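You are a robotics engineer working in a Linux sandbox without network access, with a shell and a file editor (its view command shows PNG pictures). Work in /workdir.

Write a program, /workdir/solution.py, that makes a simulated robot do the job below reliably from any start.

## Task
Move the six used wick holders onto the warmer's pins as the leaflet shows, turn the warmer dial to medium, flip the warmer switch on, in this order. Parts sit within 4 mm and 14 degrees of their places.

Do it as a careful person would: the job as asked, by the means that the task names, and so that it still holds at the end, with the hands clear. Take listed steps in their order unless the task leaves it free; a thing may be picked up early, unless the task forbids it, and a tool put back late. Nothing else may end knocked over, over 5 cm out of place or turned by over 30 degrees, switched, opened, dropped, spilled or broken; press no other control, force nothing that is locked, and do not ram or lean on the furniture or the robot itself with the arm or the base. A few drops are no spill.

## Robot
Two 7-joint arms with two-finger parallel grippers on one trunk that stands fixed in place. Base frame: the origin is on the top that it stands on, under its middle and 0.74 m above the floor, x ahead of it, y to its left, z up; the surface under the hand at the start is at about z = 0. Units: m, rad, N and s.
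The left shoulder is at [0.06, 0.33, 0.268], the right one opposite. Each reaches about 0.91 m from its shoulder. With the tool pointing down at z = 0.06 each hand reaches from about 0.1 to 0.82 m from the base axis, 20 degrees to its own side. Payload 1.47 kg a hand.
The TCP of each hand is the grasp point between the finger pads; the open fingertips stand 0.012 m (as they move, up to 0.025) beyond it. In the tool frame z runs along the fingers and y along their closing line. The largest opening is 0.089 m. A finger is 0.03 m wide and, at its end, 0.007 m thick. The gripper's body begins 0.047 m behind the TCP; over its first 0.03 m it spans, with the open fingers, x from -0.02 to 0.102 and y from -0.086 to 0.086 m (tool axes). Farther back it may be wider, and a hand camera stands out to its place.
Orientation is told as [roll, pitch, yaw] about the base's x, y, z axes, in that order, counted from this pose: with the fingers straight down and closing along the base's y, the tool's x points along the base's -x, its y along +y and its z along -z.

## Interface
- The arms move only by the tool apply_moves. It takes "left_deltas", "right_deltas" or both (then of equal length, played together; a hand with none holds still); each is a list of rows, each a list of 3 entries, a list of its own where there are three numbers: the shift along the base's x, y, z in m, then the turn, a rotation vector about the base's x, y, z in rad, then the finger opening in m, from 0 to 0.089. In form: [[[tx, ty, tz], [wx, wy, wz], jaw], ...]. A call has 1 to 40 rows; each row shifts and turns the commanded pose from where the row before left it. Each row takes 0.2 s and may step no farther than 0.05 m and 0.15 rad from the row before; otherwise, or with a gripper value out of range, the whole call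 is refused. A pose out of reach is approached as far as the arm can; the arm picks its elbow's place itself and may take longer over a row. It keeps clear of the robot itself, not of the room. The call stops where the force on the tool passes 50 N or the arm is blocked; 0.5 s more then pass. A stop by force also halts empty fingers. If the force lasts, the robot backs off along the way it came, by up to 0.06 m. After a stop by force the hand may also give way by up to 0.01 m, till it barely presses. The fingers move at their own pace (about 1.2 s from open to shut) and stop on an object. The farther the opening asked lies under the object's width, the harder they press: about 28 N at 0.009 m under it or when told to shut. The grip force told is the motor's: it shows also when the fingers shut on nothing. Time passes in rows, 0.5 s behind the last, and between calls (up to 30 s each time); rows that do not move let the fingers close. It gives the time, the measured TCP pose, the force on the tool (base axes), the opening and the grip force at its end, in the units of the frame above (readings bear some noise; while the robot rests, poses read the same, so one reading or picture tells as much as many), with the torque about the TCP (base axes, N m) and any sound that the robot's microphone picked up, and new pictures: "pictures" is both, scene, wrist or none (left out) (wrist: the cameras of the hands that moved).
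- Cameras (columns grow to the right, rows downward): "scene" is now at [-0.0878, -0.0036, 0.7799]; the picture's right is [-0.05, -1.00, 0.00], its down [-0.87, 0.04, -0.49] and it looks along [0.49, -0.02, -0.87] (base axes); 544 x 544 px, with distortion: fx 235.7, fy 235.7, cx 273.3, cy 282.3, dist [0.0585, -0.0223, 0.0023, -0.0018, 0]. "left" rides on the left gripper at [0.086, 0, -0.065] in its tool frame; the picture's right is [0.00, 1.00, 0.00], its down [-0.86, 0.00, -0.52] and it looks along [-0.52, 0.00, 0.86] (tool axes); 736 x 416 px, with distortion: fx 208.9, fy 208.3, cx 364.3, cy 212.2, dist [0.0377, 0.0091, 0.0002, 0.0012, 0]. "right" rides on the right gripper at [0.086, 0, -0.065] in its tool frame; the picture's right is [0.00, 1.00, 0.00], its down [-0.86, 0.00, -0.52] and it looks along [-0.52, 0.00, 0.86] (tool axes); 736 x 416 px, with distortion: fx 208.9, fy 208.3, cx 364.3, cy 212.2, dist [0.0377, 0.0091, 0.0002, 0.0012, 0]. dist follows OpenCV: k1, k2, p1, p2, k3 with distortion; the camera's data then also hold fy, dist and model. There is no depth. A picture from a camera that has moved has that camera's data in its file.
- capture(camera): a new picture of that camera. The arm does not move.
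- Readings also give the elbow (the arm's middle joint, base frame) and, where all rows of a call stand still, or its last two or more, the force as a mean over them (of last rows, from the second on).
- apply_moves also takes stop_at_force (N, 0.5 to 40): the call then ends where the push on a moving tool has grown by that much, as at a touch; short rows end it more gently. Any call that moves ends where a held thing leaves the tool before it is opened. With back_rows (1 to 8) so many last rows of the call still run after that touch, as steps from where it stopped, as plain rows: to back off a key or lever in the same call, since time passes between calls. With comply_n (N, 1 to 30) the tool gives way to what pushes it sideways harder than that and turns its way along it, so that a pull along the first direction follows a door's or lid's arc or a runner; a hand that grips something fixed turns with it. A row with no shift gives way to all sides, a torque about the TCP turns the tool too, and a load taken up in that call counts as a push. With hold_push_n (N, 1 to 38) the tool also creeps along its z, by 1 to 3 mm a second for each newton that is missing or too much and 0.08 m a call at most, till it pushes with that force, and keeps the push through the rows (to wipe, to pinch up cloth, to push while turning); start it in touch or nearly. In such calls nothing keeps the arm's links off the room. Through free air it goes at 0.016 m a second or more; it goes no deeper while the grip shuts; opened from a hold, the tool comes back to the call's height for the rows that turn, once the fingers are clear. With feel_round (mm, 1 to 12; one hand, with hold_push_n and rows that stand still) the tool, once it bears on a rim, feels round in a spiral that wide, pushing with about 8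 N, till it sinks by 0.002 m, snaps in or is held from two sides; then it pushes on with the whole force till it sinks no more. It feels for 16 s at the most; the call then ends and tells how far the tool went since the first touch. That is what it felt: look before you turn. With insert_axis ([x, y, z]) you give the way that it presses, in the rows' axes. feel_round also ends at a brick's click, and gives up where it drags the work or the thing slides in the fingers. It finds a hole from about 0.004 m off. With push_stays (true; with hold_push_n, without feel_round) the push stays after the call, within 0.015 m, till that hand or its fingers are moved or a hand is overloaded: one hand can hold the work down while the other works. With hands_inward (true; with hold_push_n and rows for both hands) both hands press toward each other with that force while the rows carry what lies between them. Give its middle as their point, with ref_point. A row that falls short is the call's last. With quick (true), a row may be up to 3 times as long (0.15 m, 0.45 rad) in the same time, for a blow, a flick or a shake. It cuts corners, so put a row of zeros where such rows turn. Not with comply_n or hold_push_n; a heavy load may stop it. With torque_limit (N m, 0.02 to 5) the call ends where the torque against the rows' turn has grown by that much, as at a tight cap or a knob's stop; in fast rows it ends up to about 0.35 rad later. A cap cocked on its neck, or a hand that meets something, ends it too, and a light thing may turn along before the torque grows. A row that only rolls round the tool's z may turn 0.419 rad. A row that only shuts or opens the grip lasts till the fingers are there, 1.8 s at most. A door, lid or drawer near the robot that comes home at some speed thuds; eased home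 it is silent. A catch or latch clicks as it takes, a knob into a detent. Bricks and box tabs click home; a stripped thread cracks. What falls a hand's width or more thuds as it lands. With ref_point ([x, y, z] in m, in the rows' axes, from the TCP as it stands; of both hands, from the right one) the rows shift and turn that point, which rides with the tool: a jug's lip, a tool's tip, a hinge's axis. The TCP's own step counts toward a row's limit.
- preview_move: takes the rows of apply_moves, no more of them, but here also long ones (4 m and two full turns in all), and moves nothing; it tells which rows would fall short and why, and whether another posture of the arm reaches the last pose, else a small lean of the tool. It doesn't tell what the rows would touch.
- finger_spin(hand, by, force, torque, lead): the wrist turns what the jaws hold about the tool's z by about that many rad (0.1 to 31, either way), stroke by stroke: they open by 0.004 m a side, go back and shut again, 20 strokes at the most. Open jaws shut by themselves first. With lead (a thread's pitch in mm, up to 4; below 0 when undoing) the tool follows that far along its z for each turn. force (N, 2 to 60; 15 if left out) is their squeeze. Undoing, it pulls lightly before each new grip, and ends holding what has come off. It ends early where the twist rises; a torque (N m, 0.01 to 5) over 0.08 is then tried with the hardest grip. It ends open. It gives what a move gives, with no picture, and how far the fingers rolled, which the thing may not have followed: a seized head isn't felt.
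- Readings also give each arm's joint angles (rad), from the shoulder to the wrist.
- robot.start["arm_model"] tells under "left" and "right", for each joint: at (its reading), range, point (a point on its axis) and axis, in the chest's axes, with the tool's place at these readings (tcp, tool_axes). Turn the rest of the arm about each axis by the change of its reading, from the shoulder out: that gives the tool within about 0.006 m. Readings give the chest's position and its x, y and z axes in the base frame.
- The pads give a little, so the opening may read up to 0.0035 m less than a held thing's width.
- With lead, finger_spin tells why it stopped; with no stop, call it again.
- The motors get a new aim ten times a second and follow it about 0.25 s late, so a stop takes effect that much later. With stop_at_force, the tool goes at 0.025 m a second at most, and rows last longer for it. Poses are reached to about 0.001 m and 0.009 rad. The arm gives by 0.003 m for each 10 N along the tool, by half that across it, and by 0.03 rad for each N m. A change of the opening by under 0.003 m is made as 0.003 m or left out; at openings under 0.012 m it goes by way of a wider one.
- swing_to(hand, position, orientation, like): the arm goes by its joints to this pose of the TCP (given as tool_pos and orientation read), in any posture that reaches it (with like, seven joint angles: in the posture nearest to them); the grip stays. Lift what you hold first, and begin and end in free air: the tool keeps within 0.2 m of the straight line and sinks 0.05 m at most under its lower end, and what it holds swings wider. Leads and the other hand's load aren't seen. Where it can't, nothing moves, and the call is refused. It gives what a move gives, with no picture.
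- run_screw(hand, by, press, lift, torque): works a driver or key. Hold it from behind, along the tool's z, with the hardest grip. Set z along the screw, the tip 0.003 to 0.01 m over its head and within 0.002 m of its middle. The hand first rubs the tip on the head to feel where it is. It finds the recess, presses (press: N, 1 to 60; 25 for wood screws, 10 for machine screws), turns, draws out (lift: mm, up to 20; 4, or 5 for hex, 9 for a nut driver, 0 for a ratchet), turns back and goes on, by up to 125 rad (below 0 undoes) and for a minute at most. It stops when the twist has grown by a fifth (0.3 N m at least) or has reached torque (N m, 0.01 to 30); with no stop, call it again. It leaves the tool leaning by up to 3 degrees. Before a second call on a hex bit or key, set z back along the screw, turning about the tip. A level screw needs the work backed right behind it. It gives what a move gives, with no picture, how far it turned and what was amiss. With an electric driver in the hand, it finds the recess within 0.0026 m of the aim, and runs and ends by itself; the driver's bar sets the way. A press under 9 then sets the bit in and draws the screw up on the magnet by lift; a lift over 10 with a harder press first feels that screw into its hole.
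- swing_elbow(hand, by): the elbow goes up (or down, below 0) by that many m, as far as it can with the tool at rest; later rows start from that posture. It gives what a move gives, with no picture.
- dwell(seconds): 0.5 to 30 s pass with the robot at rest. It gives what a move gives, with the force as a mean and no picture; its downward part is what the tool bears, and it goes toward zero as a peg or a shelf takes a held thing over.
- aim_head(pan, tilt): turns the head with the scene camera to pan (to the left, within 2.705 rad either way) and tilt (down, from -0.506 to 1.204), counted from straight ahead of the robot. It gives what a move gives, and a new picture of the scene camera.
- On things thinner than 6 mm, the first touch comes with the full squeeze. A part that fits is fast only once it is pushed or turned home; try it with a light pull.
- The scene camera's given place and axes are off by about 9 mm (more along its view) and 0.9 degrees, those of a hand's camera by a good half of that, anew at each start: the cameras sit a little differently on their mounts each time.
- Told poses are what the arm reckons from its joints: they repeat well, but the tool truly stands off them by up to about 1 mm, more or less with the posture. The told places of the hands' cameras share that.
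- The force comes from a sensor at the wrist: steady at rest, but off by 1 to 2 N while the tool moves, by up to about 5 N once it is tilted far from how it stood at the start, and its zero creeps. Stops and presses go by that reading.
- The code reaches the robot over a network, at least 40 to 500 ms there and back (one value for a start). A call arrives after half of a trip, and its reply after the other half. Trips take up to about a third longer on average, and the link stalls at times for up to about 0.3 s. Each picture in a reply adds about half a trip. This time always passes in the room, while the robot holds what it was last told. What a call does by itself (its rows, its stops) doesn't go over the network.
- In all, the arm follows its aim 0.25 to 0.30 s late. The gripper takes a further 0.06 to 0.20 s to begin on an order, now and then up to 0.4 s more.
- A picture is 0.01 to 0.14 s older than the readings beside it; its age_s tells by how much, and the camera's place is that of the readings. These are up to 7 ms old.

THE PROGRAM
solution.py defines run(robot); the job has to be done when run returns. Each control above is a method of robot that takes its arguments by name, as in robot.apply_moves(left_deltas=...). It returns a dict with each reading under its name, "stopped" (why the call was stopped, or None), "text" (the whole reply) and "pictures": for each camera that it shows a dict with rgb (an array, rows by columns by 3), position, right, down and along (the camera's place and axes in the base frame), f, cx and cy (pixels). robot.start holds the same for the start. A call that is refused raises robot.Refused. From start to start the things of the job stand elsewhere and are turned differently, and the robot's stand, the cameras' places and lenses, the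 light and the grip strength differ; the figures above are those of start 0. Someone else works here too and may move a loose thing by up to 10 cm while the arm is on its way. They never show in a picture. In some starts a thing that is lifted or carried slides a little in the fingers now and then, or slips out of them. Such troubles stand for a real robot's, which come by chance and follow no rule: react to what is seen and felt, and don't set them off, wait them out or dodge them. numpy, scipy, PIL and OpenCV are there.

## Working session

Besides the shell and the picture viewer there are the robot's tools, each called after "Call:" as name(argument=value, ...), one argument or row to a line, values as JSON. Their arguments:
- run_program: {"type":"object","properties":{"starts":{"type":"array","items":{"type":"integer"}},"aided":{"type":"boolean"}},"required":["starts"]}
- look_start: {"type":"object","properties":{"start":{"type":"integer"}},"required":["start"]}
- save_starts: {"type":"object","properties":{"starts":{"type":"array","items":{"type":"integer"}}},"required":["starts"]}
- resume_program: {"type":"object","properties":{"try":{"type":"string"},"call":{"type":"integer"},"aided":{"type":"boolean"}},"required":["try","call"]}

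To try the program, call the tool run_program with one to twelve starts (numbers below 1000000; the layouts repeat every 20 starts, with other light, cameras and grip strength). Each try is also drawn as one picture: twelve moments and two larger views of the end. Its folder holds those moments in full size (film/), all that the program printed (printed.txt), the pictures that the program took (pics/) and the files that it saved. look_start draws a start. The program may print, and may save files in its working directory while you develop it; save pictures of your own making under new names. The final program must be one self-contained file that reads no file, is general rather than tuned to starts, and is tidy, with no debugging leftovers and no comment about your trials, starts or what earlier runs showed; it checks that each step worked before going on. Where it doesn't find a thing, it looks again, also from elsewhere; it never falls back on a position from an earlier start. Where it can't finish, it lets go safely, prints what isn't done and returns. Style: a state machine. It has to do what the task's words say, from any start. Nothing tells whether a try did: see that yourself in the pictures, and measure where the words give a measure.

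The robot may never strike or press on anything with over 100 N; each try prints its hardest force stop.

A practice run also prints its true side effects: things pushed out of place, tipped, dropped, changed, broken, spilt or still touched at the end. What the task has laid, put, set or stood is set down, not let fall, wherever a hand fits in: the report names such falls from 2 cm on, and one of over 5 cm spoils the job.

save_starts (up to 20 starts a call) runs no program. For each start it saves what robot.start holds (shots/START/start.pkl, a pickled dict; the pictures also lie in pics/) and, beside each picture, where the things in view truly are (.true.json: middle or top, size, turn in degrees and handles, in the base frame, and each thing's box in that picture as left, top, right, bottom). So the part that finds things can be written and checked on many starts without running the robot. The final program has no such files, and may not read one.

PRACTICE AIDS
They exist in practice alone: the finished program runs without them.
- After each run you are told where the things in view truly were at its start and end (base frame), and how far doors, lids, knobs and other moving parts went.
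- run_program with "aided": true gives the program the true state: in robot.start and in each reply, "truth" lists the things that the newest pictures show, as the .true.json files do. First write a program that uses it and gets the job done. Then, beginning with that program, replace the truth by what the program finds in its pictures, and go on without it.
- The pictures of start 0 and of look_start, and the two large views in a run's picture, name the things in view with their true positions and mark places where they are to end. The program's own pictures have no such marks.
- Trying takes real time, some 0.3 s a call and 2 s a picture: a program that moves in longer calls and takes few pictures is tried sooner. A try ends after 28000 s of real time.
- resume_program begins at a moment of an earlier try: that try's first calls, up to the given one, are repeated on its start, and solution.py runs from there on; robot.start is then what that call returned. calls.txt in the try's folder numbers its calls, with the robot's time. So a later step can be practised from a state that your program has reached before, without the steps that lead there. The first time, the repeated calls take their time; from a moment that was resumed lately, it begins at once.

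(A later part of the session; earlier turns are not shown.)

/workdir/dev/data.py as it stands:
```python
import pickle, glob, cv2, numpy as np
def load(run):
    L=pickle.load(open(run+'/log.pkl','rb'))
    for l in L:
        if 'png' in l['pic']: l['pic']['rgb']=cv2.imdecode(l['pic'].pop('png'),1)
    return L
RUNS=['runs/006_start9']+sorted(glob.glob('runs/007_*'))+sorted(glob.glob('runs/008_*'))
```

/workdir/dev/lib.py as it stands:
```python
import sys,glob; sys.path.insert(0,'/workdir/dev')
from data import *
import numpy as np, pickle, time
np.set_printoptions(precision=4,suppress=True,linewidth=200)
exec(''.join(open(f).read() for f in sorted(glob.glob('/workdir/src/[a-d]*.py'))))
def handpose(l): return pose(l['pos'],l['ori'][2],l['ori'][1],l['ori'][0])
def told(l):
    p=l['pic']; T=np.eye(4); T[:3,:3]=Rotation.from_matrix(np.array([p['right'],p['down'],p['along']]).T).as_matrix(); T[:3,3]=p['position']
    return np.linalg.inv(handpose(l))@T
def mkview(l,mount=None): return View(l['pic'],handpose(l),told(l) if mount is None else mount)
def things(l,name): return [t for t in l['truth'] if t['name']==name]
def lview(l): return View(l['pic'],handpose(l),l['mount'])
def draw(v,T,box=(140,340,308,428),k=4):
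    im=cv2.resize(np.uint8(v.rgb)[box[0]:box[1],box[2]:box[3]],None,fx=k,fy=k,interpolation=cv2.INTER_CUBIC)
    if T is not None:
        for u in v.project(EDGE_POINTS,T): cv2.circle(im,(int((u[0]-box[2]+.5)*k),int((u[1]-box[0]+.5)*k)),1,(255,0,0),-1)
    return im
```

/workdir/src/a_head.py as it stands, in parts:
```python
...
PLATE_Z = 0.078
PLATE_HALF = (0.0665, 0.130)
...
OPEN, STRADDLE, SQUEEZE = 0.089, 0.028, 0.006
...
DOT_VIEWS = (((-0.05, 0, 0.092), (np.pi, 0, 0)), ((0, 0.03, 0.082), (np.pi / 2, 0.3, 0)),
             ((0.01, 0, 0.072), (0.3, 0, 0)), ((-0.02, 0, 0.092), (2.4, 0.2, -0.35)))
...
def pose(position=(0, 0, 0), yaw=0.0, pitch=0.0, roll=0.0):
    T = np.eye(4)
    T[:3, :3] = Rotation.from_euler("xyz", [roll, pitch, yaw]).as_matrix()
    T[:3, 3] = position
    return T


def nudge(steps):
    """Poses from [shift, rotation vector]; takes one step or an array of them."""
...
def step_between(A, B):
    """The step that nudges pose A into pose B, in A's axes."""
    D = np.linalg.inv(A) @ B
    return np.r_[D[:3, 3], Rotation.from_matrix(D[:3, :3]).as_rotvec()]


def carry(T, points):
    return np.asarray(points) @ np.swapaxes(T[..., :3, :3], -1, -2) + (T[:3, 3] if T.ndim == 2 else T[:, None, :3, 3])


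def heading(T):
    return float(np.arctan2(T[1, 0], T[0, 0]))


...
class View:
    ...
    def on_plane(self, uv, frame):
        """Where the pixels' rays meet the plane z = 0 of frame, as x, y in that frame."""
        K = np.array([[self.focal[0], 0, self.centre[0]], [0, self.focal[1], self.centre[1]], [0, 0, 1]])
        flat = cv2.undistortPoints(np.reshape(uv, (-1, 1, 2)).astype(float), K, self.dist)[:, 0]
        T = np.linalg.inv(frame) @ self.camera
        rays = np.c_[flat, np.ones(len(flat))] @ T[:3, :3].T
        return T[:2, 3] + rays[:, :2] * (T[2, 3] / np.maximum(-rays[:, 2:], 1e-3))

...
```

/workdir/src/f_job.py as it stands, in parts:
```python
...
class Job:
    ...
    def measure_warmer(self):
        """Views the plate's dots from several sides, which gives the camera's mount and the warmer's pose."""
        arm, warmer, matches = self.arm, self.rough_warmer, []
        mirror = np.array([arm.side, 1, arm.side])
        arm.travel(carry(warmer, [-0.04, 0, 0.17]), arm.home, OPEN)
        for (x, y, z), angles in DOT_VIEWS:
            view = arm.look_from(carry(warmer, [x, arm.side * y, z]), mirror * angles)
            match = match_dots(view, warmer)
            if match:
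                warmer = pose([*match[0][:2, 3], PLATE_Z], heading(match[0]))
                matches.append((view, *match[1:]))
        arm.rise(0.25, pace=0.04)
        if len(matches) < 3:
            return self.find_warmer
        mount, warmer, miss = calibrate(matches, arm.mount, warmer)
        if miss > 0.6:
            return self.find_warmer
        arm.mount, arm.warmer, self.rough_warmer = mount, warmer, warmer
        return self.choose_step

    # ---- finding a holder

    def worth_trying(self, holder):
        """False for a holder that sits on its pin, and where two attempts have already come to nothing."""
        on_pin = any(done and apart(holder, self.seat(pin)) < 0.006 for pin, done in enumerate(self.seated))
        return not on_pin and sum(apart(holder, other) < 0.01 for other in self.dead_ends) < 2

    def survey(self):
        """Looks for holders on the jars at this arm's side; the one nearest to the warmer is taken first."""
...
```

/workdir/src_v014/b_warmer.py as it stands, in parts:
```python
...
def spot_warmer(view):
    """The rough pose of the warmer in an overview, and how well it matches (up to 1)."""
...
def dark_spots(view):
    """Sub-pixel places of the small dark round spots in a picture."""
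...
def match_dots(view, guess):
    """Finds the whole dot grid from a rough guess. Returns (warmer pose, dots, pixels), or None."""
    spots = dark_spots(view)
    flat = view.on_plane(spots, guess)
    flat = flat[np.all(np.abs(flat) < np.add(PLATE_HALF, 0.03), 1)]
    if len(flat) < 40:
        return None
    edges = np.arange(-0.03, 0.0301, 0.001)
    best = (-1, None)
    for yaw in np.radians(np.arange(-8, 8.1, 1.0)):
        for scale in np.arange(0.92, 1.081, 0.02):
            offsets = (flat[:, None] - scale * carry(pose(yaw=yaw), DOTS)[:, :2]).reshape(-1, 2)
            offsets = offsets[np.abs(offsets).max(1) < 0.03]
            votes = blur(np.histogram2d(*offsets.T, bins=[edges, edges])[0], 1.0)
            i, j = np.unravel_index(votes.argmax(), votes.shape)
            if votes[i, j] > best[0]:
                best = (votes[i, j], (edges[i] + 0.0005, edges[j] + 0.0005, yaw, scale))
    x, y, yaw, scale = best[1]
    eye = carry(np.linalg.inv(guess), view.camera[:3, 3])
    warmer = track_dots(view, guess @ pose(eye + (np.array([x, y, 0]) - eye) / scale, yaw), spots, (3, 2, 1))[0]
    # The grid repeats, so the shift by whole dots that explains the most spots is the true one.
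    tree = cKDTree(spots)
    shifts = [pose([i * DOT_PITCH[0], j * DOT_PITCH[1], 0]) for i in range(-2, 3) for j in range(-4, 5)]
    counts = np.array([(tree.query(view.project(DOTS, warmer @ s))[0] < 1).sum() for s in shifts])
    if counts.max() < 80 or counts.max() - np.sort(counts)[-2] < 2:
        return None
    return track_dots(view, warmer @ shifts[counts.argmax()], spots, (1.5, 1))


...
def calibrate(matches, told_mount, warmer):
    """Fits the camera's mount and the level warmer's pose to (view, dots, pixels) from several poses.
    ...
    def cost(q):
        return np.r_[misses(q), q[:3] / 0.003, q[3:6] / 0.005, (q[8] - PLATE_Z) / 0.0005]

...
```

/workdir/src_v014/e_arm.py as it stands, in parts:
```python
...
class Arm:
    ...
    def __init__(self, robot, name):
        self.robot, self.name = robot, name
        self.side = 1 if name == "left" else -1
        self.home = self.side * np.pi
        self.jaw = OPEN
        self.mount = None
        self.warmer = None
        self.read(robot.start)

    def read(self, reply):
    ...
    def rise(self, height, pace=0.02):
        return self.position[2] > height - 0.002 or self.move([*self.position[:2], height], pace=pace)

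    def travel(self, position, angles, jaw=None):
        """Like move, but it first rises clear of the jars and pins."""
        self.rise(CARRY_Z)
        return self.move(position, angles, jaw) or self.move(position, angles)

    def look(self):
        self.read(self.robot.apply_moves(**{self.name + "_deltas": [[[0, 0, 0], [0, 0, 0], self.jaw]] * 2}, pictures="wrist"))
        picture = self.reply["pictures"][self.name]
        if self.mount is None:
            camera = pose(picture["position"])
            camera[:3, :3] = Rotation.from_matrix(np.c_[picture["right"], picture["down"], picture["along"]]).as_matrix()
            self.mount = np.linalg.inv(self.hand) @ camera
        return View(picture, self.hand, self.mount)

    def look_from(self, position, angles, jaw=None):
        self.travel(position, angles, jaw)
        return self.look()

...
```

Call:
run_program(
  starts=[412,413,414,415,416,417,418,419,420,421,422,423],
)

```text
start 412: the program ran to its end; ended at 337 s after 169 calls; force stops 0; side effects: none; picture: runs/021_start412/film.png
truly, at the start (base frame, m): used wick holder middle [0.246, 0.233, 0.088], turned 21.0 degrees; used wick holder middle [0.425, 0.232, 0.088], turned -14.0 degrees; used wick holder middle [0.365, 0.385, 0.088], turned -23.0 degrees; used wick holder middle [0.191, -0.24, 0.088], turned 47.0 degrees; used wick holder middle [0.345, -0.204, 0.088], turned -37.0 degrees; used wick holder middle [0.4, -0.369, 0.088], turned 43.0 degrees; warmer dial middle [0.247, 0.0, 0.066], turned to 0.0 degrees (shut 0.0, open 210.0); warmer switch middle [0.247, -0.085, 0.058], turned to -0.0 degrees (shut 0.0, open 24.0); cured candle middle [0.345, -0.204, 0.053], turned -122.0 degrees; cured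 candle middle [0.425, 0.232, 0.053], turned -111.0 degrees; cured candle middle [0.246, 0.233, 0.053], turned -57.0 degrees; leaflet middle [0.612, 0.025, 0.133], turned -95.0 degrees; cured candle middle [0.365, 0.385, 0.053], turned -89.0 degrees; cured candle middle [0.191, -0.24, 0.053], turned -57.0 degrees; cured candle middle [0.4, -0.369, 0.053], turned -69.0 degrees
truly, at the end (base frame, m): used wick holder middle [0.354, 0.063, 0.082], turned 0.0 degrees; used wick holder middle [0.355, 0.105, 0.082], turned 0.0 degrees; used wick holder middle [0.355, 0.021, 0.082], turned 0.0 degrees; used wick holder middle [0.355, -0.062, 0.082], turned 0.0 degrees; used wick holder middle [0.355, -0.021, 0.082], turned 0.0 degrees; used wick holder middle [0.355, -0.105, 0.082], turned 0.0 degrees; warmer dial middle [0.247, 0.0, 0.066], turned to 140.3 degrees (shut 0.0, open 210.0); warmer switch middle [0.247, -0.085, 0.058], turned to 24.0 degrees (shut 0.0, open 24.0); cured candle middle [0.365, 0.385, 0.053], turned -89.0 degrees; cured candle middle [0.4, -0.369, 0.053], turned -69.0 degrees; cured candle middle [0.246, 0.233, 0.053], turned -57.0 degrees; cured candle middle [0.191, -0.24, 0.053], turned -57.0 degrees; cured candle middle [0.345, -0.204, 0.053], turned -122.0 degrees; cured candle middle [0.425, 0.232, 0.053], turned -111.0 degrees
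truly, parts that move: warmer dial turns from 0 (shut) to 210 (open) degrees: 0 at the start, 0 to 140.3 on the way, 140.3 at the end; warmer switch turns from 0 (shut) to 24 (open) degrees: -0 at the start, -0 to 24 on the way, 24 at the end
Done: six holders on the pins, dial at medium, warmer on.
unusual: {} touches 6

start 413: the program ran to its end; ended at 330 s after 169 calls; force stops 0; side effects: none; picture: runs/021_start413/film.png
truly, at the start (base frame, m): used wick holder middle [0.229, 0.119, 0.088], turned -25.0 degrees; used wick holder middle [0.373, 0.113, 0.088], turned -19.0 degrees; used wick holder middle [0.211, 0.254, 0.088], turned -22.0 degrees; used wick holder middle [0.246, -0.291, 0.088], turned 29.0 degrees; used wick holder middle [0.373, -0.326, 0.088], turned -22.0 degrees; used wick holder middle [0.201, -0.451, 0.088], turned 11.0 degrees; warmer dial middle [0.197, -0.1, 0.066], turned to 0.0 degrees (shut 0.0, open 210.0); warmer switch middle [0.197, -0.185, 0.058], turned to -0.0 degrees (shut 0.0, open 24.0); cured candle middle [0.373, 0.113, 0.053], turned -116.0 degrees; cured candle middle [0.229, 0.119, 0.053], turned -103.0 degrees; leaflet middle [0.598, -0.136, 0.133], turned -90.0 degrees; cured candle middle [0.211, 0.254, 0.053], turned -88.0 degrees; cured candle middle [0.246, -0.291, 0.053], turned -75.0 degrees; cured candle middle [0.373, -0.326, 0.053], turned -107.0 degrees; cured candle middle [0.201, -0.451, 0.053], turned -101.0 degrees
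truly, at the end (base frame, m): used wick holder middle [0.305, -0.037, 0.082], turned 0.0 degrees; used wick holder middle [0.304, 0.005, 0.082], turned 0.0 degrees; used wick holder middle [0.306, -0.079, 0.082], turned 0.0 degrees; used wick holder middle [0.304, -0.121, 0.082], turned 0.0 degrees; used wick holder middle [0.305, -0.164, 0.082], turned 0.0 degrees; used wick holder middle [0.306, -0.205, 0.082], turned 0.0 degrees; warmer dial middle [0.197, -0.1, 0.066], turned to 140.1 degrees (shut 0.0, open 210.0); warmer switch middle [0.197, -0.185, 0.058], turned to 24.0 degrees (shut 0.0, open 24.0); cured candle middle [0.201, -0.451, 0.053], turned -101.0 degrees; cured candle middle [0.211, 0.254, 0.053], turned -88.0 degrees; cured candle middle [0.373, -0.326, 0.053], turned -107.0 degrees; cured candle middle [0.246, -0.291, 0.053], turned -75.0 degrees; cured candle middle [0.229, 0.119, 0.053], turned -103.0 degrees; cured candle middle [0.373, 0.113, 0.053], turned -116.0 degrees
truly, parts that move: warmer dial turns from 0 (shut) to 210 (open) degrees: 0 at the start, 0 to 140.1 on the way, 140.1 at the end; warmer switch turns from 0 (shut) to 24 (open) degrees: -0 at the start, -0 to 24 on the way, 24 at the end
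Done: six holders on the pins, dial at medium, warmer on.
unusual: {} touches 6

start 414: the program ran to its end; ended at 356 s after 169 calls; force stops 0; side effects: none; picture: runs/021_start414/film.png
truly, at the start (base frame, m): used wick holder middle [0.234, 0.207, 0.088], turned 9.0 degrees; used wick holder middle [0.446, 0.225, 0.088], turned 26.0 degrees; used wick holder middle [0.303, 0.352, 0.088], turned -61.0 degrees; used wick holder middle [0.234, -0.24, 0.088], turned 1.0 degrees; used wick holder middle [0.432, -0.21, 0.088], turned -14.0 degrees; used wick holder middle [0.349, -0.394, 0.088], turned 56.0 degrees; warmer dial middle [0.247, 0.0, 0.066], turned to 0.0 degrees (shut 0.0, open 210.0); warmer switch middle [0.247, -0.085, 0.058], turned to -0.0 degrees (shut 0.0, open 24.0); cured candle middle [0.432, -0.21, 0.053], turned -99.0 degrees; cured candle middle [0.446, 0.225, 0.053], turned -71.0 degrees; cured candle middle [0.234, -0.24, 0.053], turned -103.0 degrees; cured candle middle [0.303, 0.352, 0.053], turned -127.0 degrees; leaflet middle [0.64, -0.019, 0.133], turned -91.0 degrees; cured candle middle [0.234, 0.207, 0.053], turned -69.0 degrees; cured candle middle [0.349, -0.394, 0.053], turned -56.0 degrees
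truly, at the end (base frame, m): used wick holder middle [0.356, 0.105, 0.082], turned 0.0 degrees; used wick holder middle [0.355, 0.063, 0.082], turned 0.0 degrees; used wick holder middle [0.355, 0.02, 0.082], turned 0.0 degrees; used wick holder middle [0.355, -0.064, 0.082], turned 0.0 degrees; used wick holder middle [0.355, -0.021, 0.082], turned 0.0 degrees; used wick holder middle [0.355, -0.104, 0.082], turned -1.0 degrees; warmer dial middle [0.247, 0.0, 0.066], turned to 139.6 degrees (shut 0.0, open 210.0); warmer switch middle [0.247, -0.085, 0.058], turned to 24.0 degrees (shut 0.0, open 24.0); cured candle middle [0.349, -0.394, 0.053], turned -56.0 degrees; cured candle middle [0.303, 0.352, 0.053], turned -127.0 degrees; cured candle middle [0.234, -0.24, 0.053], turned -103.0 degrees; cured candle middle [0.234, 0.207, 0.053], turned -69.0 degrees; cured candle middle [0.446, 0.225, 0.053], turned -71.0 degrees; cured candle middle [0.432, -0.21, 0.053], turned -99.0 degrees
truly, parts that move: warmer dial turns from 0 (shut) to 210 (open) degrees: 0 at the start, 0 to 139.6 on the way, 139.6 at the end; warmer switch turns from 0 (shut) to 24 (open) degrees: -0 at the start, -0 to 24 on the way, 24 at the end
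Done: six holders on the pins, dial at medium, warmer on.
unusual: {} touches 6

start 415: the program ran to its end; ended at 374 s after 169 calls; force stops 0; side effects: none; picture: runs/021_start415/film.png
truly, at the start (base frame, m): used wick holder middle [0.246, 0.271, 0.088], turned -42.0 degrees; used wick holder middle [0.444, 0.27, 0.088], turned -20.0 degrees; used wick holder middle [0.257, 0.399, 0.088], turned -49.0 degrees; used wick holder middle [0.222, -0.177, 0.088], turned 36.0 degrees; used wick holder middle [0.404, -0.139, 0.088], turned -43.0 degrees; used wick holder middle [0.274, -0.319, 0.088], turned 6.0 degrees; warmer dial middle [0.247, 0.05, 0.066], turned to 0.0 degrees (shut 0.0, open 210.0); warmer switch middle [0.247, -0.035, 0.058], turned to -0.0 degrees (shut 0.0, open 24.0); leaflet middle [0.656, 0.028, 0.133], turned -93.0 degrees; cured candle middle [0.404, -0.139, 0.053], turned -128.0 degrees; cured candle middle [0.246, 0.271, 0.053], turned -120.0 degrees; cured candle middle [0.444, 0.27, 0.053], turned -117.0 degrees; cured candle middle [0.257, 0.399, 0.053], turned -115.0 degrees
truly, at the end (base frame, m): used wick holder middle [0.355, 0.113, 0.082], turned -1.0 degrees; used wick holder middle [0.356, 0.155, 0.082], turned 0.0 degrees; used wick holder middle [0.355, 0.071, 0.082], turned 0.0 degrees; used wick holder middle [0.355, -0.014, 0.082], turned 0.0 degrees; used wick holder middle [0.356, 0.029, 0.082], turned -1.0 degrees; used wick holder middle [0.354, -0.055, 0.082], turned -1.0 degrees; warmer dial middle [0.247, 0.05, 0.066], turned to 139.5 degrees (shut 0.0, open 210.0); warmer switch middle [0.247, -0.035, 0.058], turned to 24.0 degrees (shut 0.0, open 24.0); cured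 candle middle [0.257, 0.399, 0.053], turned -115.0 degrees; cured candle middle [0.274, -0.319, 0.053], turned -106.0 degrees; cured candle middle [0.246, 0.271, 0.053], turned -120.0 degrees; cured candle middle [0.444, 0.27, 0.053], turned -117.0 degrees; cured candle middle [0.222, -0.177, 0.053], turned -68.0 degrees; cured candle middle [0.404, -0.139, 0.053], turned -128.0 degrees
truly, parts that move: warmer dial turns from 0 (shut) to 210 (open) degrees: 0 at the start, 0 to 139.5 on the way, 139.5 at the end; warmer switch turns from 0 (shut) to 24 (open) degrees: -0 at the start, -0 to 24 on the way, 24 at the end
Done: six holders on the pins, dial at medium, warmer on.
unusual: {} touches 6

start 416: the program ran to its end; ended at 371 s after 169 calls; force stops 0; side effects: none; picture: runs/021_start416/film.png
truly, at the start (base frame, m): used wick holder middle [0.248, 0.16, 0.088], turned 10.0 degrees; used wick holder middle [0.444, 0.105, 0.088], turned -2.0 degrees; used wick holder middle [0.441, 0.222, 0.088], turned 16.0 degrees; used wick holder middle [0.231, -0.333, 0.088], turned -12.0 degrees; used wick holder middle [0.394, -0.317, 0.088], turned -41.0 degrees; used wick holder middle [0.388, -0.459, 0.088], turned -9.0 degrees; warmer dial middle [0.247, -0.1, 0.066], turned to 0.0 degrees (shut 0.0, open 210.0); warmer switch middle [0.247, -0.185, 0.058], turned to -0.0 degrees (shut 0.0, open 24.0); cured candle middle [0.444, 0.105, 0.053], turned -99.0 degrees; cured candle middle [0.441, 0.222, 0.053], turned -50.0 degrees; cured candle middle [0.248, 0.16, 0.053], turned -68.0 degrees; leaflet middle [0.639, -0.043, 0.133], turned -88.0 degrees; cured candle middle [0.394, -0.317, 0.053], turned -126.0 degrees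; cured candle middle [0.231, -0.333, 0.053], turned -116.0 degrees; cured candle middle [0.388, -0.459, 0.053], turned -121.0 degrees
truly, at the end (base frame, m): used wick holder middle [0.356, -0.037, 0.082], turned 0.0 degrees; used wick holder middle [0.356, 0.005, 0.082], turned 0.0 degrees; used wick holder middle [0.355, -0.079, 0.082], turned 1.0 degrees; used wick holder middle [0.356, -0.163, 0.082], turned 0.0 degrees; used wick holder middle [0.354, -0.12, 0.082], turned 0.0 degrees; used wick holder middle [0.355, -0.205, 0.082], turned 0.0 degrees; warmer dial middle [0.247, -0.1, 0.066], turned to 140.0 degrees (shut 0.0, open 210.0); warmer switch middle [0.247, -0.185, 0.058], turned to 24.0 degrees (shut 0.0, open 24.0); cured candle middle [0.388, -0.459, 0.053], turned -121.0 degrees; cured candle middle [0.231, -0.333, 0.053], turned -116.0 degrees; cured candle middle [0.394, -0.317, 0.053], turned -126.0 degrees; cured candle middle [0.441, 0.222, 0.053], turned -50.0 degrees; cured candle middle [0.248, 0.16, 0.053], turned -68.0 degrees; cured candle middle [0.444, 0.105, 0.053], turned -99.0 degrees
truly, parts that move: warmer dial turns from 0 (shut) to 210 (open) degrees: 0 at the start, 0 to 140 on the way, 140 at the end; warmer switch turns from 0 (shut) to 24 (open) degrees: -0 at the start, -0 to 24 on the way, 24 at the end
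Done: six holders on the pins, dial at medium, warmer on.
unusual: {} touches 6

start 417: the program ran to its end; ended at 334 s after 168 calls; force stops 0; side effects: none; picture: runs/021_start417/film.png
truly, at the start (base frame, m): used wick holder middle [0.25, 0.146, 0.088], turned 11.0 degrees; used wick holder middle [0.44, 0.102, 0.088], turned 24.0 degrees; used wick holder middle [0.269, 0.284, 0.088], turned -58.0 degrees; used wick holder middle [0.276, -0.313, 0.088], turned 37.0 degrees; used wick holder middle [0.406, -0.3, 0.088], turned -23.0 degrees; used wick holder middle [0.429, -0.46, 0.088], turned -2.0 degrees; warmer dial middle [0.247, -0.1, 0.066], turned to 0.0 degrees (shut 0.0, open 210.0); warmer switch middle [0.247, -0.185, 0.058], turned to -0.0 degrees (shut 0.0, open 24.0); cured candle middle [0.25, 0.146, 0.053], turned -67.0 degrees; cured candle middle [0.44, 0.102, 0.053], turned -73.0 degrees; cured candle middle [0.276, -0.313, 0.053], turned -67.0 degrees; cured candle middle [0.406, -0.3, 0.053], turned -108.0 degrees; cured candle middle [0.269, 0.284, 0.053], turned -124.0 degrees
truly, at the end (base frame, m): used wick holder middle [0.355, -0.037, 0.082], turned 0.0 degrees; used wick holder middle [0.356, 0.006, 0.082], turned 0.0 degrees; used wick holder middle [0.355, -0.079, 0.082], turned 0.0 degrees; used wick holder middle [0.355, -0.162, 0.082], turned -1.0 degrees; used wick holder middle [0.355, -0.122, 0.082], turned 0.0 degrees; used wick holder middle [0.355, -0.205, 0.082], turned 1.0 degrees; warmer dial middle [0.247, -0.1, 0.066], turned to 139.1 degrees (shut 0.0, open 210.0); warmer switch middle [0.247, -0.185, 0.058], turned to 24.0 degrees (shut 0.0, open 24.0); cured candle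 middle [0.269, 0.284, 0.053], turned -124.0 degrees; cured candle middle [0.429, -0.46, 0.053], turned -114.0 degrees; cured candle middle [0.276, -0.313, 0.053], turned -67.0 degrees; cured candle middle [0.406, -0.3, 0.053], turned -108.0 degrees; cured candle middle [0.25, 0.146, 0.053], turned -67.0 degrees; cured candle middle [0.44, 0.102, 0.053], turned -73.0 degrees
truly, parts that move: warmer dial turns from 0 (shut) to 210 (open) degrees: 0 at the start, 0 to 139.1 on the way, 139.1 at the end; warmer switch turns from 0 (shut) to 24 (open) degrees: -0 at the start, -0 to 24 on the way, 24 at the end
Done: six holders on the pins, dial at medium, warmer on.
unusual: {} touches 6

start 418: the program ran to its end; ended at 382 s after 169 calls; force stops 0; side effects: none; picture: runs/021_start418/film.png
truly, at the start (base frame, m): used wick holder middle [0.197, 0.098, 0.088], turned -16.0 degrees; used wick holder middle [0.323, 0.122, 0.088], turned 35.0 degrees; used wick holder middle [0.27, 0.265, 0.088], turned 7.0 degrees; used wick holder middle [0.32, -0.305, 0.088], turned 43.0 degrees; used wick holder middle [0.44, -0.335, 0.088], turned -5.0 degrees; used wick holder middle [0.312, -0.424, 0.088], turned 24.0 degrees; warmer dial middle [0.247, -0.1, 0.066], turned to 0.0 degrees (shut 0.0, open 210.0); warmer switch middle [0.247, -0.185, 0.058], turned to -0.0 degrees (shut 0.0, open 24.0); cured candle middle [0.323, 0.122, 0.053], turned -62.0 degrees; leaflet middle [0.607, -0.005, 0.133], turned -87.0 degrees; cured candle middle [0.197, 0.098, 0.053], turned -94.0 degrees; cured candle middle [0.32, -0.305, 0.053], turned -61.0 degrees; cured candle middle [0.44, -0.335, 0.053], turned -90.0 degrees; cured candle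 middle [0.27, 0.265, 0.053], turned -59.0 degrees; cured candle middle [0.312, -0.424, 0.053], turned -88.0 degrees
truly, at the end (base frame, m): used wick holder middle [0.355, 0.005, 0.082], turned 0.0 degrees; used wick holder middle [0.355, -0.038, 0.082], turned 1.0 degrees; used wick holder middle [0.355, -0.079, 0.082], turned 0.0 degrees; used wick holder middle [0.355, -0.121, 0.082], turned 0.0 degrees; used wick holder middle [0.356, -0.163, 0.082], turned 0.0 degrees; used wick holder middle [0.355, -0.205, 0.082], turned 0.0 degrees; warmer dial middle [0.247, -0.1, 0.066], turned to 139.5 degrees (shut 0.0, open 210.0); warmer switch middle [0.247, -0.185, 0.058], turned to 24.0 degrees (shut 0.0, open 24.0); cured candle middle [0.312, -0.424, 0.053], turned -88.0 degrees; cured candle middle [0.27, 0.265, 0.053], turned -59.0 degrees; cured candle middle [0.32, -0.305, 0.053], turned -61.0 degrees; cured candle middle [0.44, -0.335, 0.053], turned -90.0 degrees; cured candle middle [0.323, 0.122, 0.053], turned -62.0 degrees; cured candle middle [0.197, 0.098, 0.053], turned -94.0 degrees
truly, parts that move: warmer dial turns from 0 (shut) to 210 (open) degrees: 0 at the start, 0 to 139.6 on the way, 139.5 at the end; warmer switch turns from 0 (shut) to 24 (open) degrees: -0 at the start, -0 to 24 on the way, 24 at the end
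Done: six holders on the pins, dial at medium, warmer on.
unusual: {} touches 6

start 419: the program ran to its end; ended at 387 s after 169 calls; force stops 0; side effects: none; picture: runs/021_start419/film.png
truly, at the start (base frame, m): used wick holder middle [0.223, 0.093, 0.088], turned 17.0 degrees; used wick holder middle [0.406, 0.108, 0.088], turned 25.0 degrees; used wick holder middle [0.238, 0.249, 0.088], turned -43.0 degrees; used wick holder middle [0.28, -0.331, 0.088], turned 26.0 degrees; used wick holder middle [0.43, -0.301, 0.088], turned 6.0 degrees; used wick holder middle [0.268, -0.444, 0.088], turned 28.0 degrees; warmer dial middle [0.247, -0.1, 0.066], turned to 0.0 degrees (shut 0.0, open 210.0); warmer switch middle [0.247, -0.185, 0.058], turned to -0.0 degrees (shut 0.0, open 24.0); cured candle middle [0.43, -0.301, 0.053], turned -79.0 degrees; cured candle middle [0.28, -0.331, 0.053], turned -78.0 degrees; cured candle middle [0.268, -0.444, 0.053], turned -84.0 degrees; cured candle middle [0.406, 0.108, 0.053], turned -72.0 degrees; leaflet middle [0.649, -0.109, 0.133], turned -93.0 degrees; cured candle middle [0.223, 0.093, 0.053], turned -61.0 degrees
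truly, at the end (base frame, m): used wick holder middle [0.356, 0.005, 0.082], turned 0.0 degrees; used wick holder middle [0.356, -0.037, 0.082], turned 0.0 degrees; used wick holder middle [0.355, -0.079, 0.082], turned 0.0 degrees; used wick holder middle [0.356, -0.163, 0.082], turned 0.0 degrees; used wick holder middle [0.355, -0.121, 0.082], turned 0.0 degrees; used wick holder middle [0.355, -0.205, 0.082], turned 0.0 degrees; warmer dial middle [0.247, -0.1, 0.066], turned to 139.4 degrees (shut 0.0, open 210.0); warmer switch middle [0.247, -0.185, 0.058], turned to 24.0 degrees (shut 0.0, open 24.0); cured candle middle [0.268, -0.444, 0.053], turned -84.0 degrees; cured candle middle [0.238, 0.249, 0.053], turned -109.0 degrees; cured candle middle [0.28, -0.331, 0.053], turned -78.0 degrees; cured candle middle [0.43, -0.301, 0.053], turned -79.0 degrees; cured candle middle [0.406, 0.108, 0.053], turned -72.0 degrees; cured candle middle [0.223, 0.093, 0.053], turned -61.0 degrees
truly, parts that move: warmer dial turns from 0 (shut) to 210 (open) degrees: 0 at the start, 0 to 139.5 on the way, 139.4 at the end; warmer switch turns from 0 (shut) to 24 (open) degrees: -0 at the start, -0 to 24 on the way, 24 at the end
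Done: six holders on the pins, dial at medium, warmer on.
unusual: {} touches 6

start 420: the program ran to its end; ended at 349 s after 169 calls; force stops 0; side effects: none; picture: runs/021_start420/film.png
truly, at the start (base frame, m): used wick holder middle [0.255, 0.222, 0.088], turned 5.0 degrees; used wick holder middle [0.398, 0.233, 0.088], turned 16.0 degrees; used wick holder middle [0.274, 0.342, 0.088], turned -11.0 degrees; used wick holder middle [0.237, -0.226, 0.088], turned -6.0 degrees; used wick holder middle [0.36, -0.211, 0.088], turned 22.0 degrees; used wick holder middle [0.266, -0.387, 0.088], turned -6.0 degrees; warmer dial middle [0.247, 0.0, 0.066], turned to 0.0 degrees (shut 0.0, open 210.0); warmer switch middle [0.247, -0.085, 0.058], turned to -0.0 degrees (shut 0.0, open 24.0); cured candle middle [0.398, 0.233, 0.053], turned -81.0 degrees; cured candle middle [0.255, 0.222, 0.053], turned -73.0 degrees; cured candle middle [0.274, 0.342, 0.053], turned -77.0 degrees; cured candle middle [0.36, -0.211, 0.053], turned -63.0 degrees; cured candle middle [0.237, -0.226, 0.053], turned -110.0 degrees; leaflet middle [0.617, 0.076, 0.133], turned -85.0 degrees
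truly, at the end (base frame, m): used wick holder middle [0.355, 0.105, 0.082], turned 0.0 degrees; used wick holder middle [0.356, 0.063, 0.082], turned 0.0 degrees; used wick holder middle [0.356, 0.02, 0.082], turned 0.0 degrees; used wick holder middle [0.355, -0.064, 0.082], turned 0.0 degrees; used wick holder middle [0.355, -0.022, 0.082], turned 0.0 degrees; used wick holder middle [0.355, -0.105, 0.082], turned 0.0 degrees; warmer dial middle [0.247, 0.0, 0.066], turned to 139.2 degrees (shut 0.0, open 210.0); warmer switch middle [0.247, -0.085, 0.058], turned to 24.0 degrees (shut 0.0, open 24.0); cured candle middle [0.266, -0.387, 0.053], turned -118.0 degrees; cured candle middle [0.274, 0.342, 0.053], turned -77.0 degrees; cured candle middle [0.255, 0.222, 0.053], turned -73.0 degrees; cured candle middle [0.237, -0.226, 0.053], turned -110.0 degrees; cured candle middle [0.398, 0.233, 0.053], turned -81.0 degrees; cured candle middle [0.36, -0.211, 0.053], turned -63.0 degrees
truly, parts that move: warmer dial turns from 0 (shut) to 210 (open) degrees: 0 at the start, 0 to 139.2 on the way, 139.2 at the end; warmer switch turns from 0 (shut) to 24 (open) degrees: -0 at the start, -0 to 24 on the way, 24 at the end
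Done: six holders on the pins, dial at medium, warmer on.
unusual: {} touches 6

start 421: the program ran to its end; ended at 405 s after 195 calls; force stops 0; side effects: none; picture: runs/021_start421/film.png
truly, at the start (base frame, m): used wick holder middle [0.262, 0.193, 0.088], turned -41.0 degrees; used wick holder middle [0.387, 0.227, 0.088], turned 15.0 degrees; used wick holder middle [0.335, 0.369, 0.088], turned -36.0 degrees; used wick holder middle [0.209, -0.245, 0.088], turned -13.0 degrees; used wick holder middle [0.354, -0.197, 0.088], turned 23.0 degrees; used wick holder middle [0.342, -0.39, 0.088], turned 56.0 degrees; warmer dial middle [0.247, 0.0, 0.066], turned to 0.0 degrees (shut 0.0, open 210.0); warmer switch middle [0.247, -0.085, 0.058], turned to -0.0 degrees (shut 0.0, open 24.0); cured candle middle [0.387, 0.227, 0.053], turned -82.0 degrees; cured candle middle [0.262, 0.193, 0.053], turned -119.0 degrees; cured candle middle [0.354, -0.197, 0.053], turned -62.0 degrees; cured candle middle [0.335, 0.369, 0.053], turned -102.0 degrees; leaflet middle [0.626, 0.004, 0.133], turned -88.0 degrees; cured candle middle [0.209, -0.245, 0.053], turned -117.0 degrees
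truly, at the end (base frame, m): used wick holder middle [0.355, 0.105, 0.082], turned 0.0 degrees; used wick holder middle [0.356, 0.063, 0.082], turned 0.0 degrees; used wick holder middle [0.356, 0.021, 0.082], turned 1.0 degrees; used wick holder middle [0.356, -0.063, 0.082], turned -1.0 degrees; used wick holder middle [0.355, -0.021, 0.082], turned -1.0 degrees; used wick holder middle [0.355, -0.105, 0.082], turned -1.0 degrees; warmer dial middle [0.247, 0.0, 0.066], turned to 140.8 degrees (shut 0.0, open 210.0); warmer switch middle [0.247, -0.085, 0.058], turned to 24.0 degrees (shut 0.0, open 24.0); cured candle middle [0.342, -0.39, 0.053], turned -56.0 degrees; cured candle middle [0.335, 0.369, 0.053], turned -102.0 degrees; cured candle middle [0.209, -0.245, 0.053], turned -117.0 degrees; cured candle middle [0.387, 0.227, 0.053], turned -82.0 degrees; cured candle middle [0.354, -0.197, 0.053], turned -62.0 degrees; cured candle middle [0.262, 0.193, 0.053], turned -119.0 degrees
truly, parts that move: warmer dial turns from 0 (shut) to 210 (open) degrees: 0 at the start, 0 to 140.8 on the way, 140.8 at the end; warmer switch turns from 0 (shut) to 24 (open) degrees: -0 at the start, -0 to 24 on the way, 24 at the end
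Done: six holders on the pins, dial at medium, warmer on.
unusual: {'find_warmer': 3, 'measure_warmer': 4} touches 6

start 422: the program ran to its end; ended at 358 s after 169 calls; force stops 0; side effects: none; picture: runs/021_start422/film.png
truly, at the start (base frame, m): used wick holder middle [0.245, 0.091, 0.088], turned -18.0 degrees; used wick holder middle [0.46, 0.119, 0.088], turned 10.0 degrees; used wick holder middle [0.25, 0.275, 0.088], turned 0.0 degrees; used wick holder middle [0.233, -0.35, 0.088], turned 20.0 degrees; used wick holder middle [0.431, -0.299, 0.088], turned -5.0 degrees; used wick holder middle [0.458, -0.441, 0.088], turned 20.0 degrees; warmer dial middle [0.247, -0.1, 0.066], turned to 0.0 degrees (shut 0.0, open 210.0); warmer switch middle [0.247, -0.185, 0.058], turned to -0.0 degrees (shut 0.0, open 24.0); cured candle middle [0.431, -0.299, 0.053], turned -90.0 degrees; cured candle middle [0.233, -0.35, 0.053], turned -84.0 degrees; cured candle middle [0.458, -0.441, 0.053], turned -92.0 degrees; cured candle middle [0.245, 0.091, 0.053], turned -96.0 degrees; cured candle middle [0.46, 0.119, 0.053], turned -87.0 degrees; leaflet middle [0.648, -0.068, 0.133], turned -94.0 degrees
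truly, at the end (base frame, m): used wick holder middle [0.355, 0.006, 0.082], turned -1.0 degrees; used wick holder middle [0.355, -0.037, 0.082], turned -1.0 degrees; used wick holder middle [0.355, -0.079, 0.082], turned -1.0 degrees; used wick holder middle [0.355, -0.163, 0.082], turned 0.0 degrees; used wick holder middle [0.355, -0.121, 0.082], turned 0.0 degrees; used wick holder middle [0.355, -0.205, 0.082], turned 0.0 degrees; warmer dial middle [0.247, -0.1, 0.066], turned to 139.3 degrees (shut 0.0, open 210.0); warmer switch middle [0.247, -0.185, 0.058], turned to 24.0 degrees (shut 0.0, open 24.0); cured candle middle [0.25, 0.275, 0.053], turned -66.0 degrees; cured candle middle [0.458, -0.441, 0.053], turned -92.0 degrees; cured candle middle [0.233, -0.35, 0.053], turned -84.0 degrees; cured candle middle [0.431, -0.299, 0.053], turned -90.0 degrees; cured candle middle [0.245, 0.091, 0.053], turned -96.0 degrees; cured candle middle [0.46, 0.119, 0.053], turned -87.0 degrees
truly, parts that move: warmer dial turns from 0 (shut) to 210 (open) degrees: 0 at the start, 0 to 139.5 on the way, 139.3 at the end; warmer switch turns from 0 (shut) to 24 (open) degrees: -0 at the start, -0 to 24 on the way, 24 at the end
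Done: six holders on the pins, dial at medium, warmer on.
unusual: {} touches 6

start 423: the program ran to its end; ended at 330 s after 169 calls; force stops 0; side effects: none; picture: runs/021_start423/film.png
truly, at the start (base frame, m): used wick holder middle [0.222, 0.076, 0.088], turned 12.0 degrees; used wick holder middle [0.412, 0.054, 0.088], turned 30.0 degrees; used wick holder middle [0.259, 0.231, 0.088], turned -10.0 degrees; used wick holder middle [0.236, -0.36, 0.088], turned -13.0 degrees; used wick holder middle [0.371, -0.35, 0.088], turned 11.0 degrees; used wick holder middle [0.267, -0.514, 0.088], turned 4.0 degrees; warmer dial middle [0.197, -0.15, 0.066], turned to 0.0 degrees (shut 0.0, open 210.0); warmer switch middle [0.197, -0.235, 0.058], turned to -0.0 degrees (shut 0.0, open 24.0); cured candle middle [0.412, 0.054, 0.053], turned -67.0 degrees; cured candle middle [0.222, 0.076, 0.053], turned -66.0 degrees; leaflet middle [0.604, -0.084, 0.133], turned -89.0 degrees; cured candle middle [0.259, 0.231, 0.053], turned -76.0 degrees; cured candle middle [0.267, -0.514, 0.053], turned -108.0 degrees
truly, at the end (base frame, m): used wick holder middle [0.305, -0.087, 0.082], turned 0.0 degrees; used wick holder middle [0.306, -0.045, 0.082], turned 0.0 degrees; used wick holder middle [0.306, -0.129, 0.082], turned 0.0 degrees; used wick holder middle [0.305, -0.213, 0.082], turned 0.0 degrees; used wick holder middle [0.306, -0.172, 0.082], turned 1.0 degrees; used wick holder middle [0.305, -0.254, 0.082], turned 0.0 degrees; warmer dial middle [0.197, -0.15, 0.066], turned to 140.7 degrees (shut 0.0, open 210.0); warmer switch middle [0.197, -0.235, 0.058], turned to 24.0 degrees (shut 0.0, open 24.0); cured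 candle middle [0.267, -0.514, 0.053], turned -108.0 degrees; cured candle middle [0.259, 0.231, 0.053], turned -76.0 degrees; cured candle middle [0.236, -0.36, 0.053], turned -117.0 degrees; cured candle middle [0.371, -0.35, 0.053], turned -74.0 degrees
truly, parts that move: warmer dial turns from 0 (shut) to 210 (open) degrees: 0 at the start, 0 to 140.7 on the way, 140.7 at the end; warmer switch turns from 0 (shut) to 24 (open) degrees: -0 at the start, -0 to 24 on the way, 24 at the end
Done: six holders on the pins, dial at medium, warmer on.
unusual: {} touches 6
```

```bash
cd /workdir && cat > /tmp/t.py <<'E'
exec(open('/workdir/dev/lib.py').read())
L=pickle.load(open('/workdir/runs/021_start421/log.pkl','rb'))
tiles=[]
truew=pose([0.355,0,PLATE_Z])
for i,l in enumerate(L):
    if l['tag'] not in('find_warmer','measure_warmer'): break
    l['pic']['rgb']=cv2.imdecode(l['pic']['png'],1); v=lview(l)
    if l['tag']=='find_warmer':
        w,s=spot_warmer(v); print(i,l['hand'],'find',w[:2,3],round(np.degrees(heading(w))),round(s,2))
    else:
        m=match_dots(v,truew); sp=dark_spots(v); fl=v.on_plane(sp,truew)
        print(i,l['hand'],'measure',l['pos'],'spots on plate',np.all(np.abs(fl)<PLATE_HALF,1).sum(),None if m is None else (len(m[1]),m[0][:3,3]))
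        if len(tiles)<6:
            im=np.uint8(v.rgb).copy()
            for u in sp: cv2.circle(im,(int(u[0]+.5),int(u[1]+.5)),3,(255,0,0),1)
            tiles.append(im)
cv2.imwrite('/tmp/a.png',np.vstack([np.hstack(tiles[:2]),np.hstack(tiles[2:4])])[...,::-1])
E
python3 /tmp/t.py
```

```text
0 right find [0.362 0.004] 0 0.75
1 right measure [0.3121 0.0035 0.1707] spots on plate 212 (164, array([ 0.3674, -0.0019,  0.0902]))
2 right measure [ 0.3677 -0.0315  0.1591] spots on plate 179 None
3 right measure [ 0.3773 -0.0018  0.1494] spots on plate 229 (154, array([0.3445, 0.0039, 0.0903]))
4 right measure [0.3245 0.0043 0.1707] spots on plate 206 None
5 right find [0.362 0.   ] 0 0.73
6 right measure [0.3121 0.0007 0.1698] spots on plate 214 (159, array([ 0.3676, -0.0017,  0.0902]))
7 right measure [ 0.3685 -0.0318  0.1598] spots on plate 179 None
8 right measure [ 0.3781 -0.0017  0.1502] spots on plate 228 (150, array([0.3442, 0.0042, 0.0901]))
9 right measure [0.3249 0.0035 0.1701] spots on plate 186 None
10 right find [0.366 0.004] 0 0.86
11 right measure [0.316  0.004  0.1706] spots on plate 216 (170, array([ 0.3676, -0.002 ,  0.0901]))
12 right measure [ 0.3683 -0.0326  0.1593] spots on plate 179 None
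13 right measure [ 0.3771 -0.0028  0.1498] spots on plate 227 (155, array([0.3443, 0.0041, 0.0902]))
14 right measure [0.3246 0.005  0.17  ] spots on plate 176 (158, array([0.3602, 0.0081, 0.0921]))
15 left measure [ 0.3059 -0.0011  0.1701] spots on plate 417 (171, array([0.3609, 0.0017, 0.0757]))
16 left measure [0.361  0.0312 0.1604] spots on plate 240 (167, array([ 0.3567, -0.0068,  0.0778]))
17 left measure [ 0.3665 -0.0076  0.15  ] spots on plate 304 (161, array([ 0.3494, -0.0035,  0.0759]))
18 left measure [ 0.3305 -0.0034  0.1706] spots on plate 293 (165, array([ 0.3614, -0.0027,  0.0778]))
```

View /tmp/a.png

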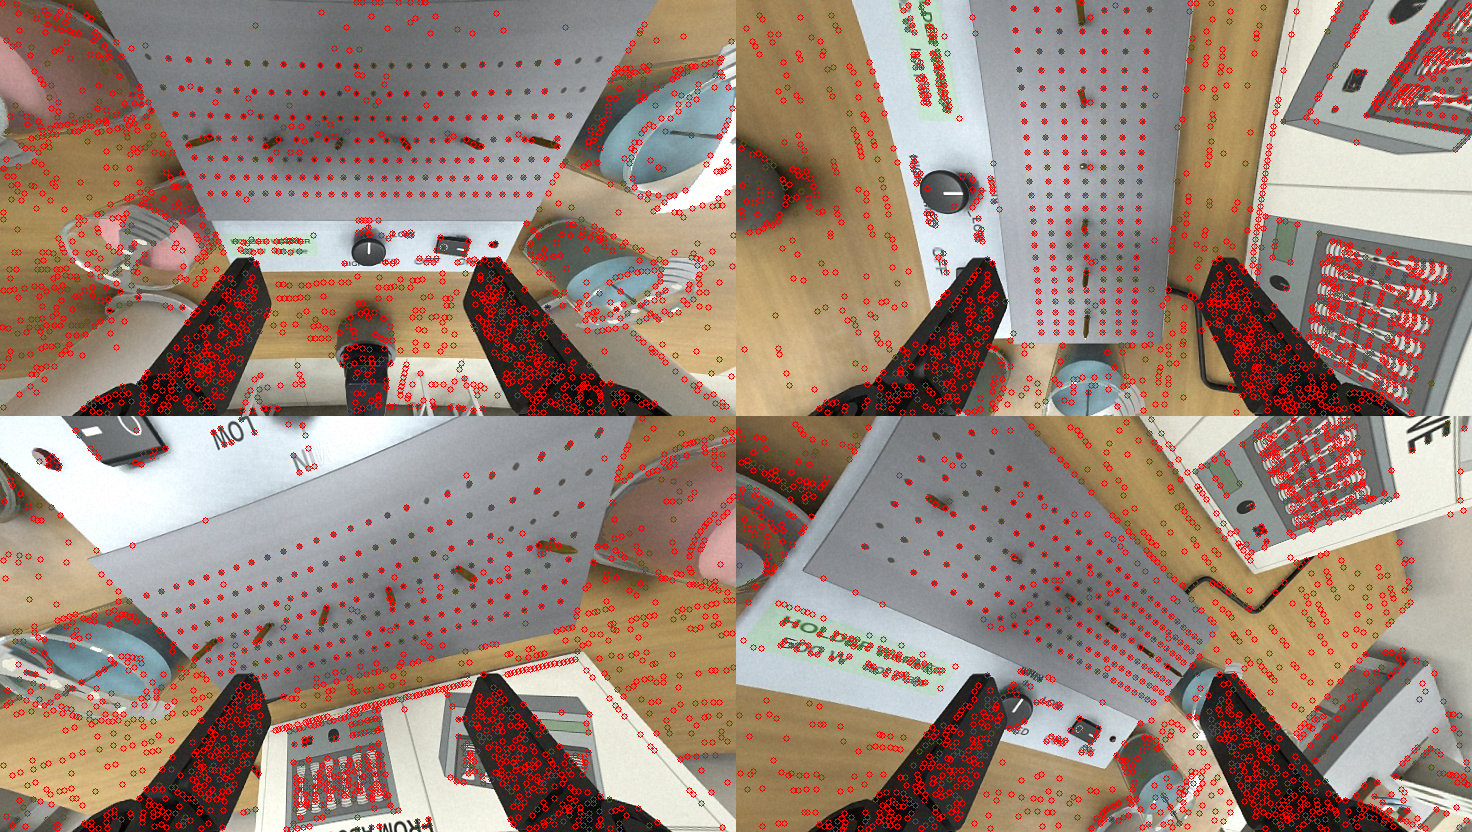

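```bash
cd /workdir && python3 - <<'E'
p='src/b_warmer.py'; s=open(p).read()
s=s.replace('np.arange(0.92, 1.081, 0.02)','np.arange(0.8, 1.201, 0.02)')
s=s.replace('q[:3] / 0.003, q[3:6] / 0.005','q[:3] / 0.005, q[3:6] / 0.005')
open(p,'w').write(s)
p='src/e_arm.py'; s=open(p).read()
s=s.replace('''        self.mount = None
''','''        self.told_mount = self.mount = None
''')
s=s.replace('''        if self.mount is None:
            camera''','''        if self.told_mount is None:
            camera''').replace('            self.mount = np.linalg.inv(self.hand) @ camera','            self.told_mount = self.mount = np.linalg.inv(self.hand) @ camera')
open(p,'w').write(s)
p='src/f_job.py'; s=open(p).read()
a=s.index('        arm, warmer, matches = self.arm, self.rough_warmer, []'); b=s.index('    # ---- finding a holder')
s=s[:a]+'''        arm, warmer, matches, miss = self.arm, self.rough_warmer, [], np.inf
        mirror = np.array([arm.side, 1, arm.side])
        arm.travel(carry(warmer, [-0.04, 0, 0.17]), arm.home, OPEN)
        for (x, y, z), angles in DOT_VIEWS:
            view = arm.look_from(carry(warmer, [x, arm.side * y, z]), mirror * angles)
            match = match_dots(view, warmer)
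            if match:
                matches.append((view, *match[1:]))
                arm.mount, warmer, miss = calibrate(matches, arm.told_mount, match[0])
        arm.rise(0.25, pace=0.04)
        if len(matches) < 3 or miss > 0.6:
            arm.mount = arm.told_mount
            return self.find_warmer
        arm.warmer = self.rough_warmer = warmer
        return self.choose_step

'''+s[b:]
open(p,'w').write(s)
E
cat > dev/t_mount.py <<'E'
exec(open('/workdir/dev/lib.py').read())
rng=np.random.default_rng(int(sys.argv[1])); big=float(sys.argv[2])
E=[];bad=0;N=0
for f in sorted(glob.glob('/workdir/runs/021_*/log.pkl')+glob.glob('/workdir/runs/014_*/log.pkl'))[int(sys.argv[1])%2::2]:
    L=pickle.load(open(f,'rb'))
    for hand in('left','right'):
        ls=[l for l in L if l['tag']=='measure_warmer' and l['hand']==hand][:4]
        ref=[l for l in L if l['hand']==hand][-1]
        for l in ls: l['pic']['rgb']=cv2.imdecode(l['pic']['png'],1)
        t=told(ls[0]); E.append(step_between(t,ref['mount']))
        if big: t=ref['mount']@nudge(big*np.r_[rng.normal(size=2)*0.004,rng.choice([-1,1])*0.015,rng.normal(size=3)*0.008])
        w=ref['warmer']@pose([*rng.normal(size=2)*0.006,0],rng.normal()*0.04); mount=t; M=[]; miss=9; ok=''
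        for l in ls:
            v=mkview(l,mount); m=match_dots(v,w); ok+='.' if m else 'X'
            if m: M.append((v,*m[1:])); mount,w,miss=calibrate(M,t,m[0])
        dw=np.abs(step_between(ref['warmer'],w)[:3]).max()*1000; dm=np.abs(step_between(ref['mount'],mount)[:3]).max()*1000
        N+=1
        if 'X' in ok or dw>0.4 or dm>0.4 or miss>0.3: print(f.split('/')[-2],hand,ok,'miss %.2f dw %.2f dm %.2f'%(miss,dw,dm))
E=np.array(E)*1000; print(N,'mount err sd',E.std(0),'max',np.abs(E).max(0))
E
time (python3 dev/t_mount.py 0 0 & python3 dev/t_mount.py 1 0; wait; echo big; python3 dev/t_mount.py 2 1.5 & python3 dev/t_mount.py 3 1.5; wait)
```

```text
021_start414 right .X.. miss 0.08 dw 0.00 dm 0.05
24 mount err sd [2.6887 2.7589 6.1436 5.7306 5.8203 5.1098] max [ 7.4764  7.1302 11.674  11.8979 12.8052  9.9338]
014_start207 right .X.. miss 0.19 dw 0.03 dm 0.03
021_start421 right .X.X miss 0.11 dw 0.45 dm 0.45
24 mount err sd [2.7202 3.7724 7.2638 5.2939 4.7472 5.3779] max [ 5.6878  8.158  16.9692 13.1837 10.8024 13.236 ]
big
014_start202 right .... miss 0.13 dw 0.13 dm 0.50
021_start414 right .X.. miss 0.08 dw 0.26 dm 0.53
24 mount err sd [2.6887 2.7589 6.1436 5.7306 5.8203 5.1098] max [ 7.4764  7.1302 11.674  11.8979 12.8052  9.9338]
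014_start207 right .X.. miss 0.20 dw 0.09 dm 0.15
014_start209 left .... miss 0.10 dw 0.22 dm 0.61
021_start421 right .X.X miss 0.12 dw 0.54 dm 0.88
24 mount err sd [2.7202 3.7724 7.2638 5.2939 4.7472 5.3779] max [ 5.6878  8.158  16.9692 13.1837 10.8024 13.236 ]
real	5m0.203s
user	9m19.174s
sys	0m0.711s
```

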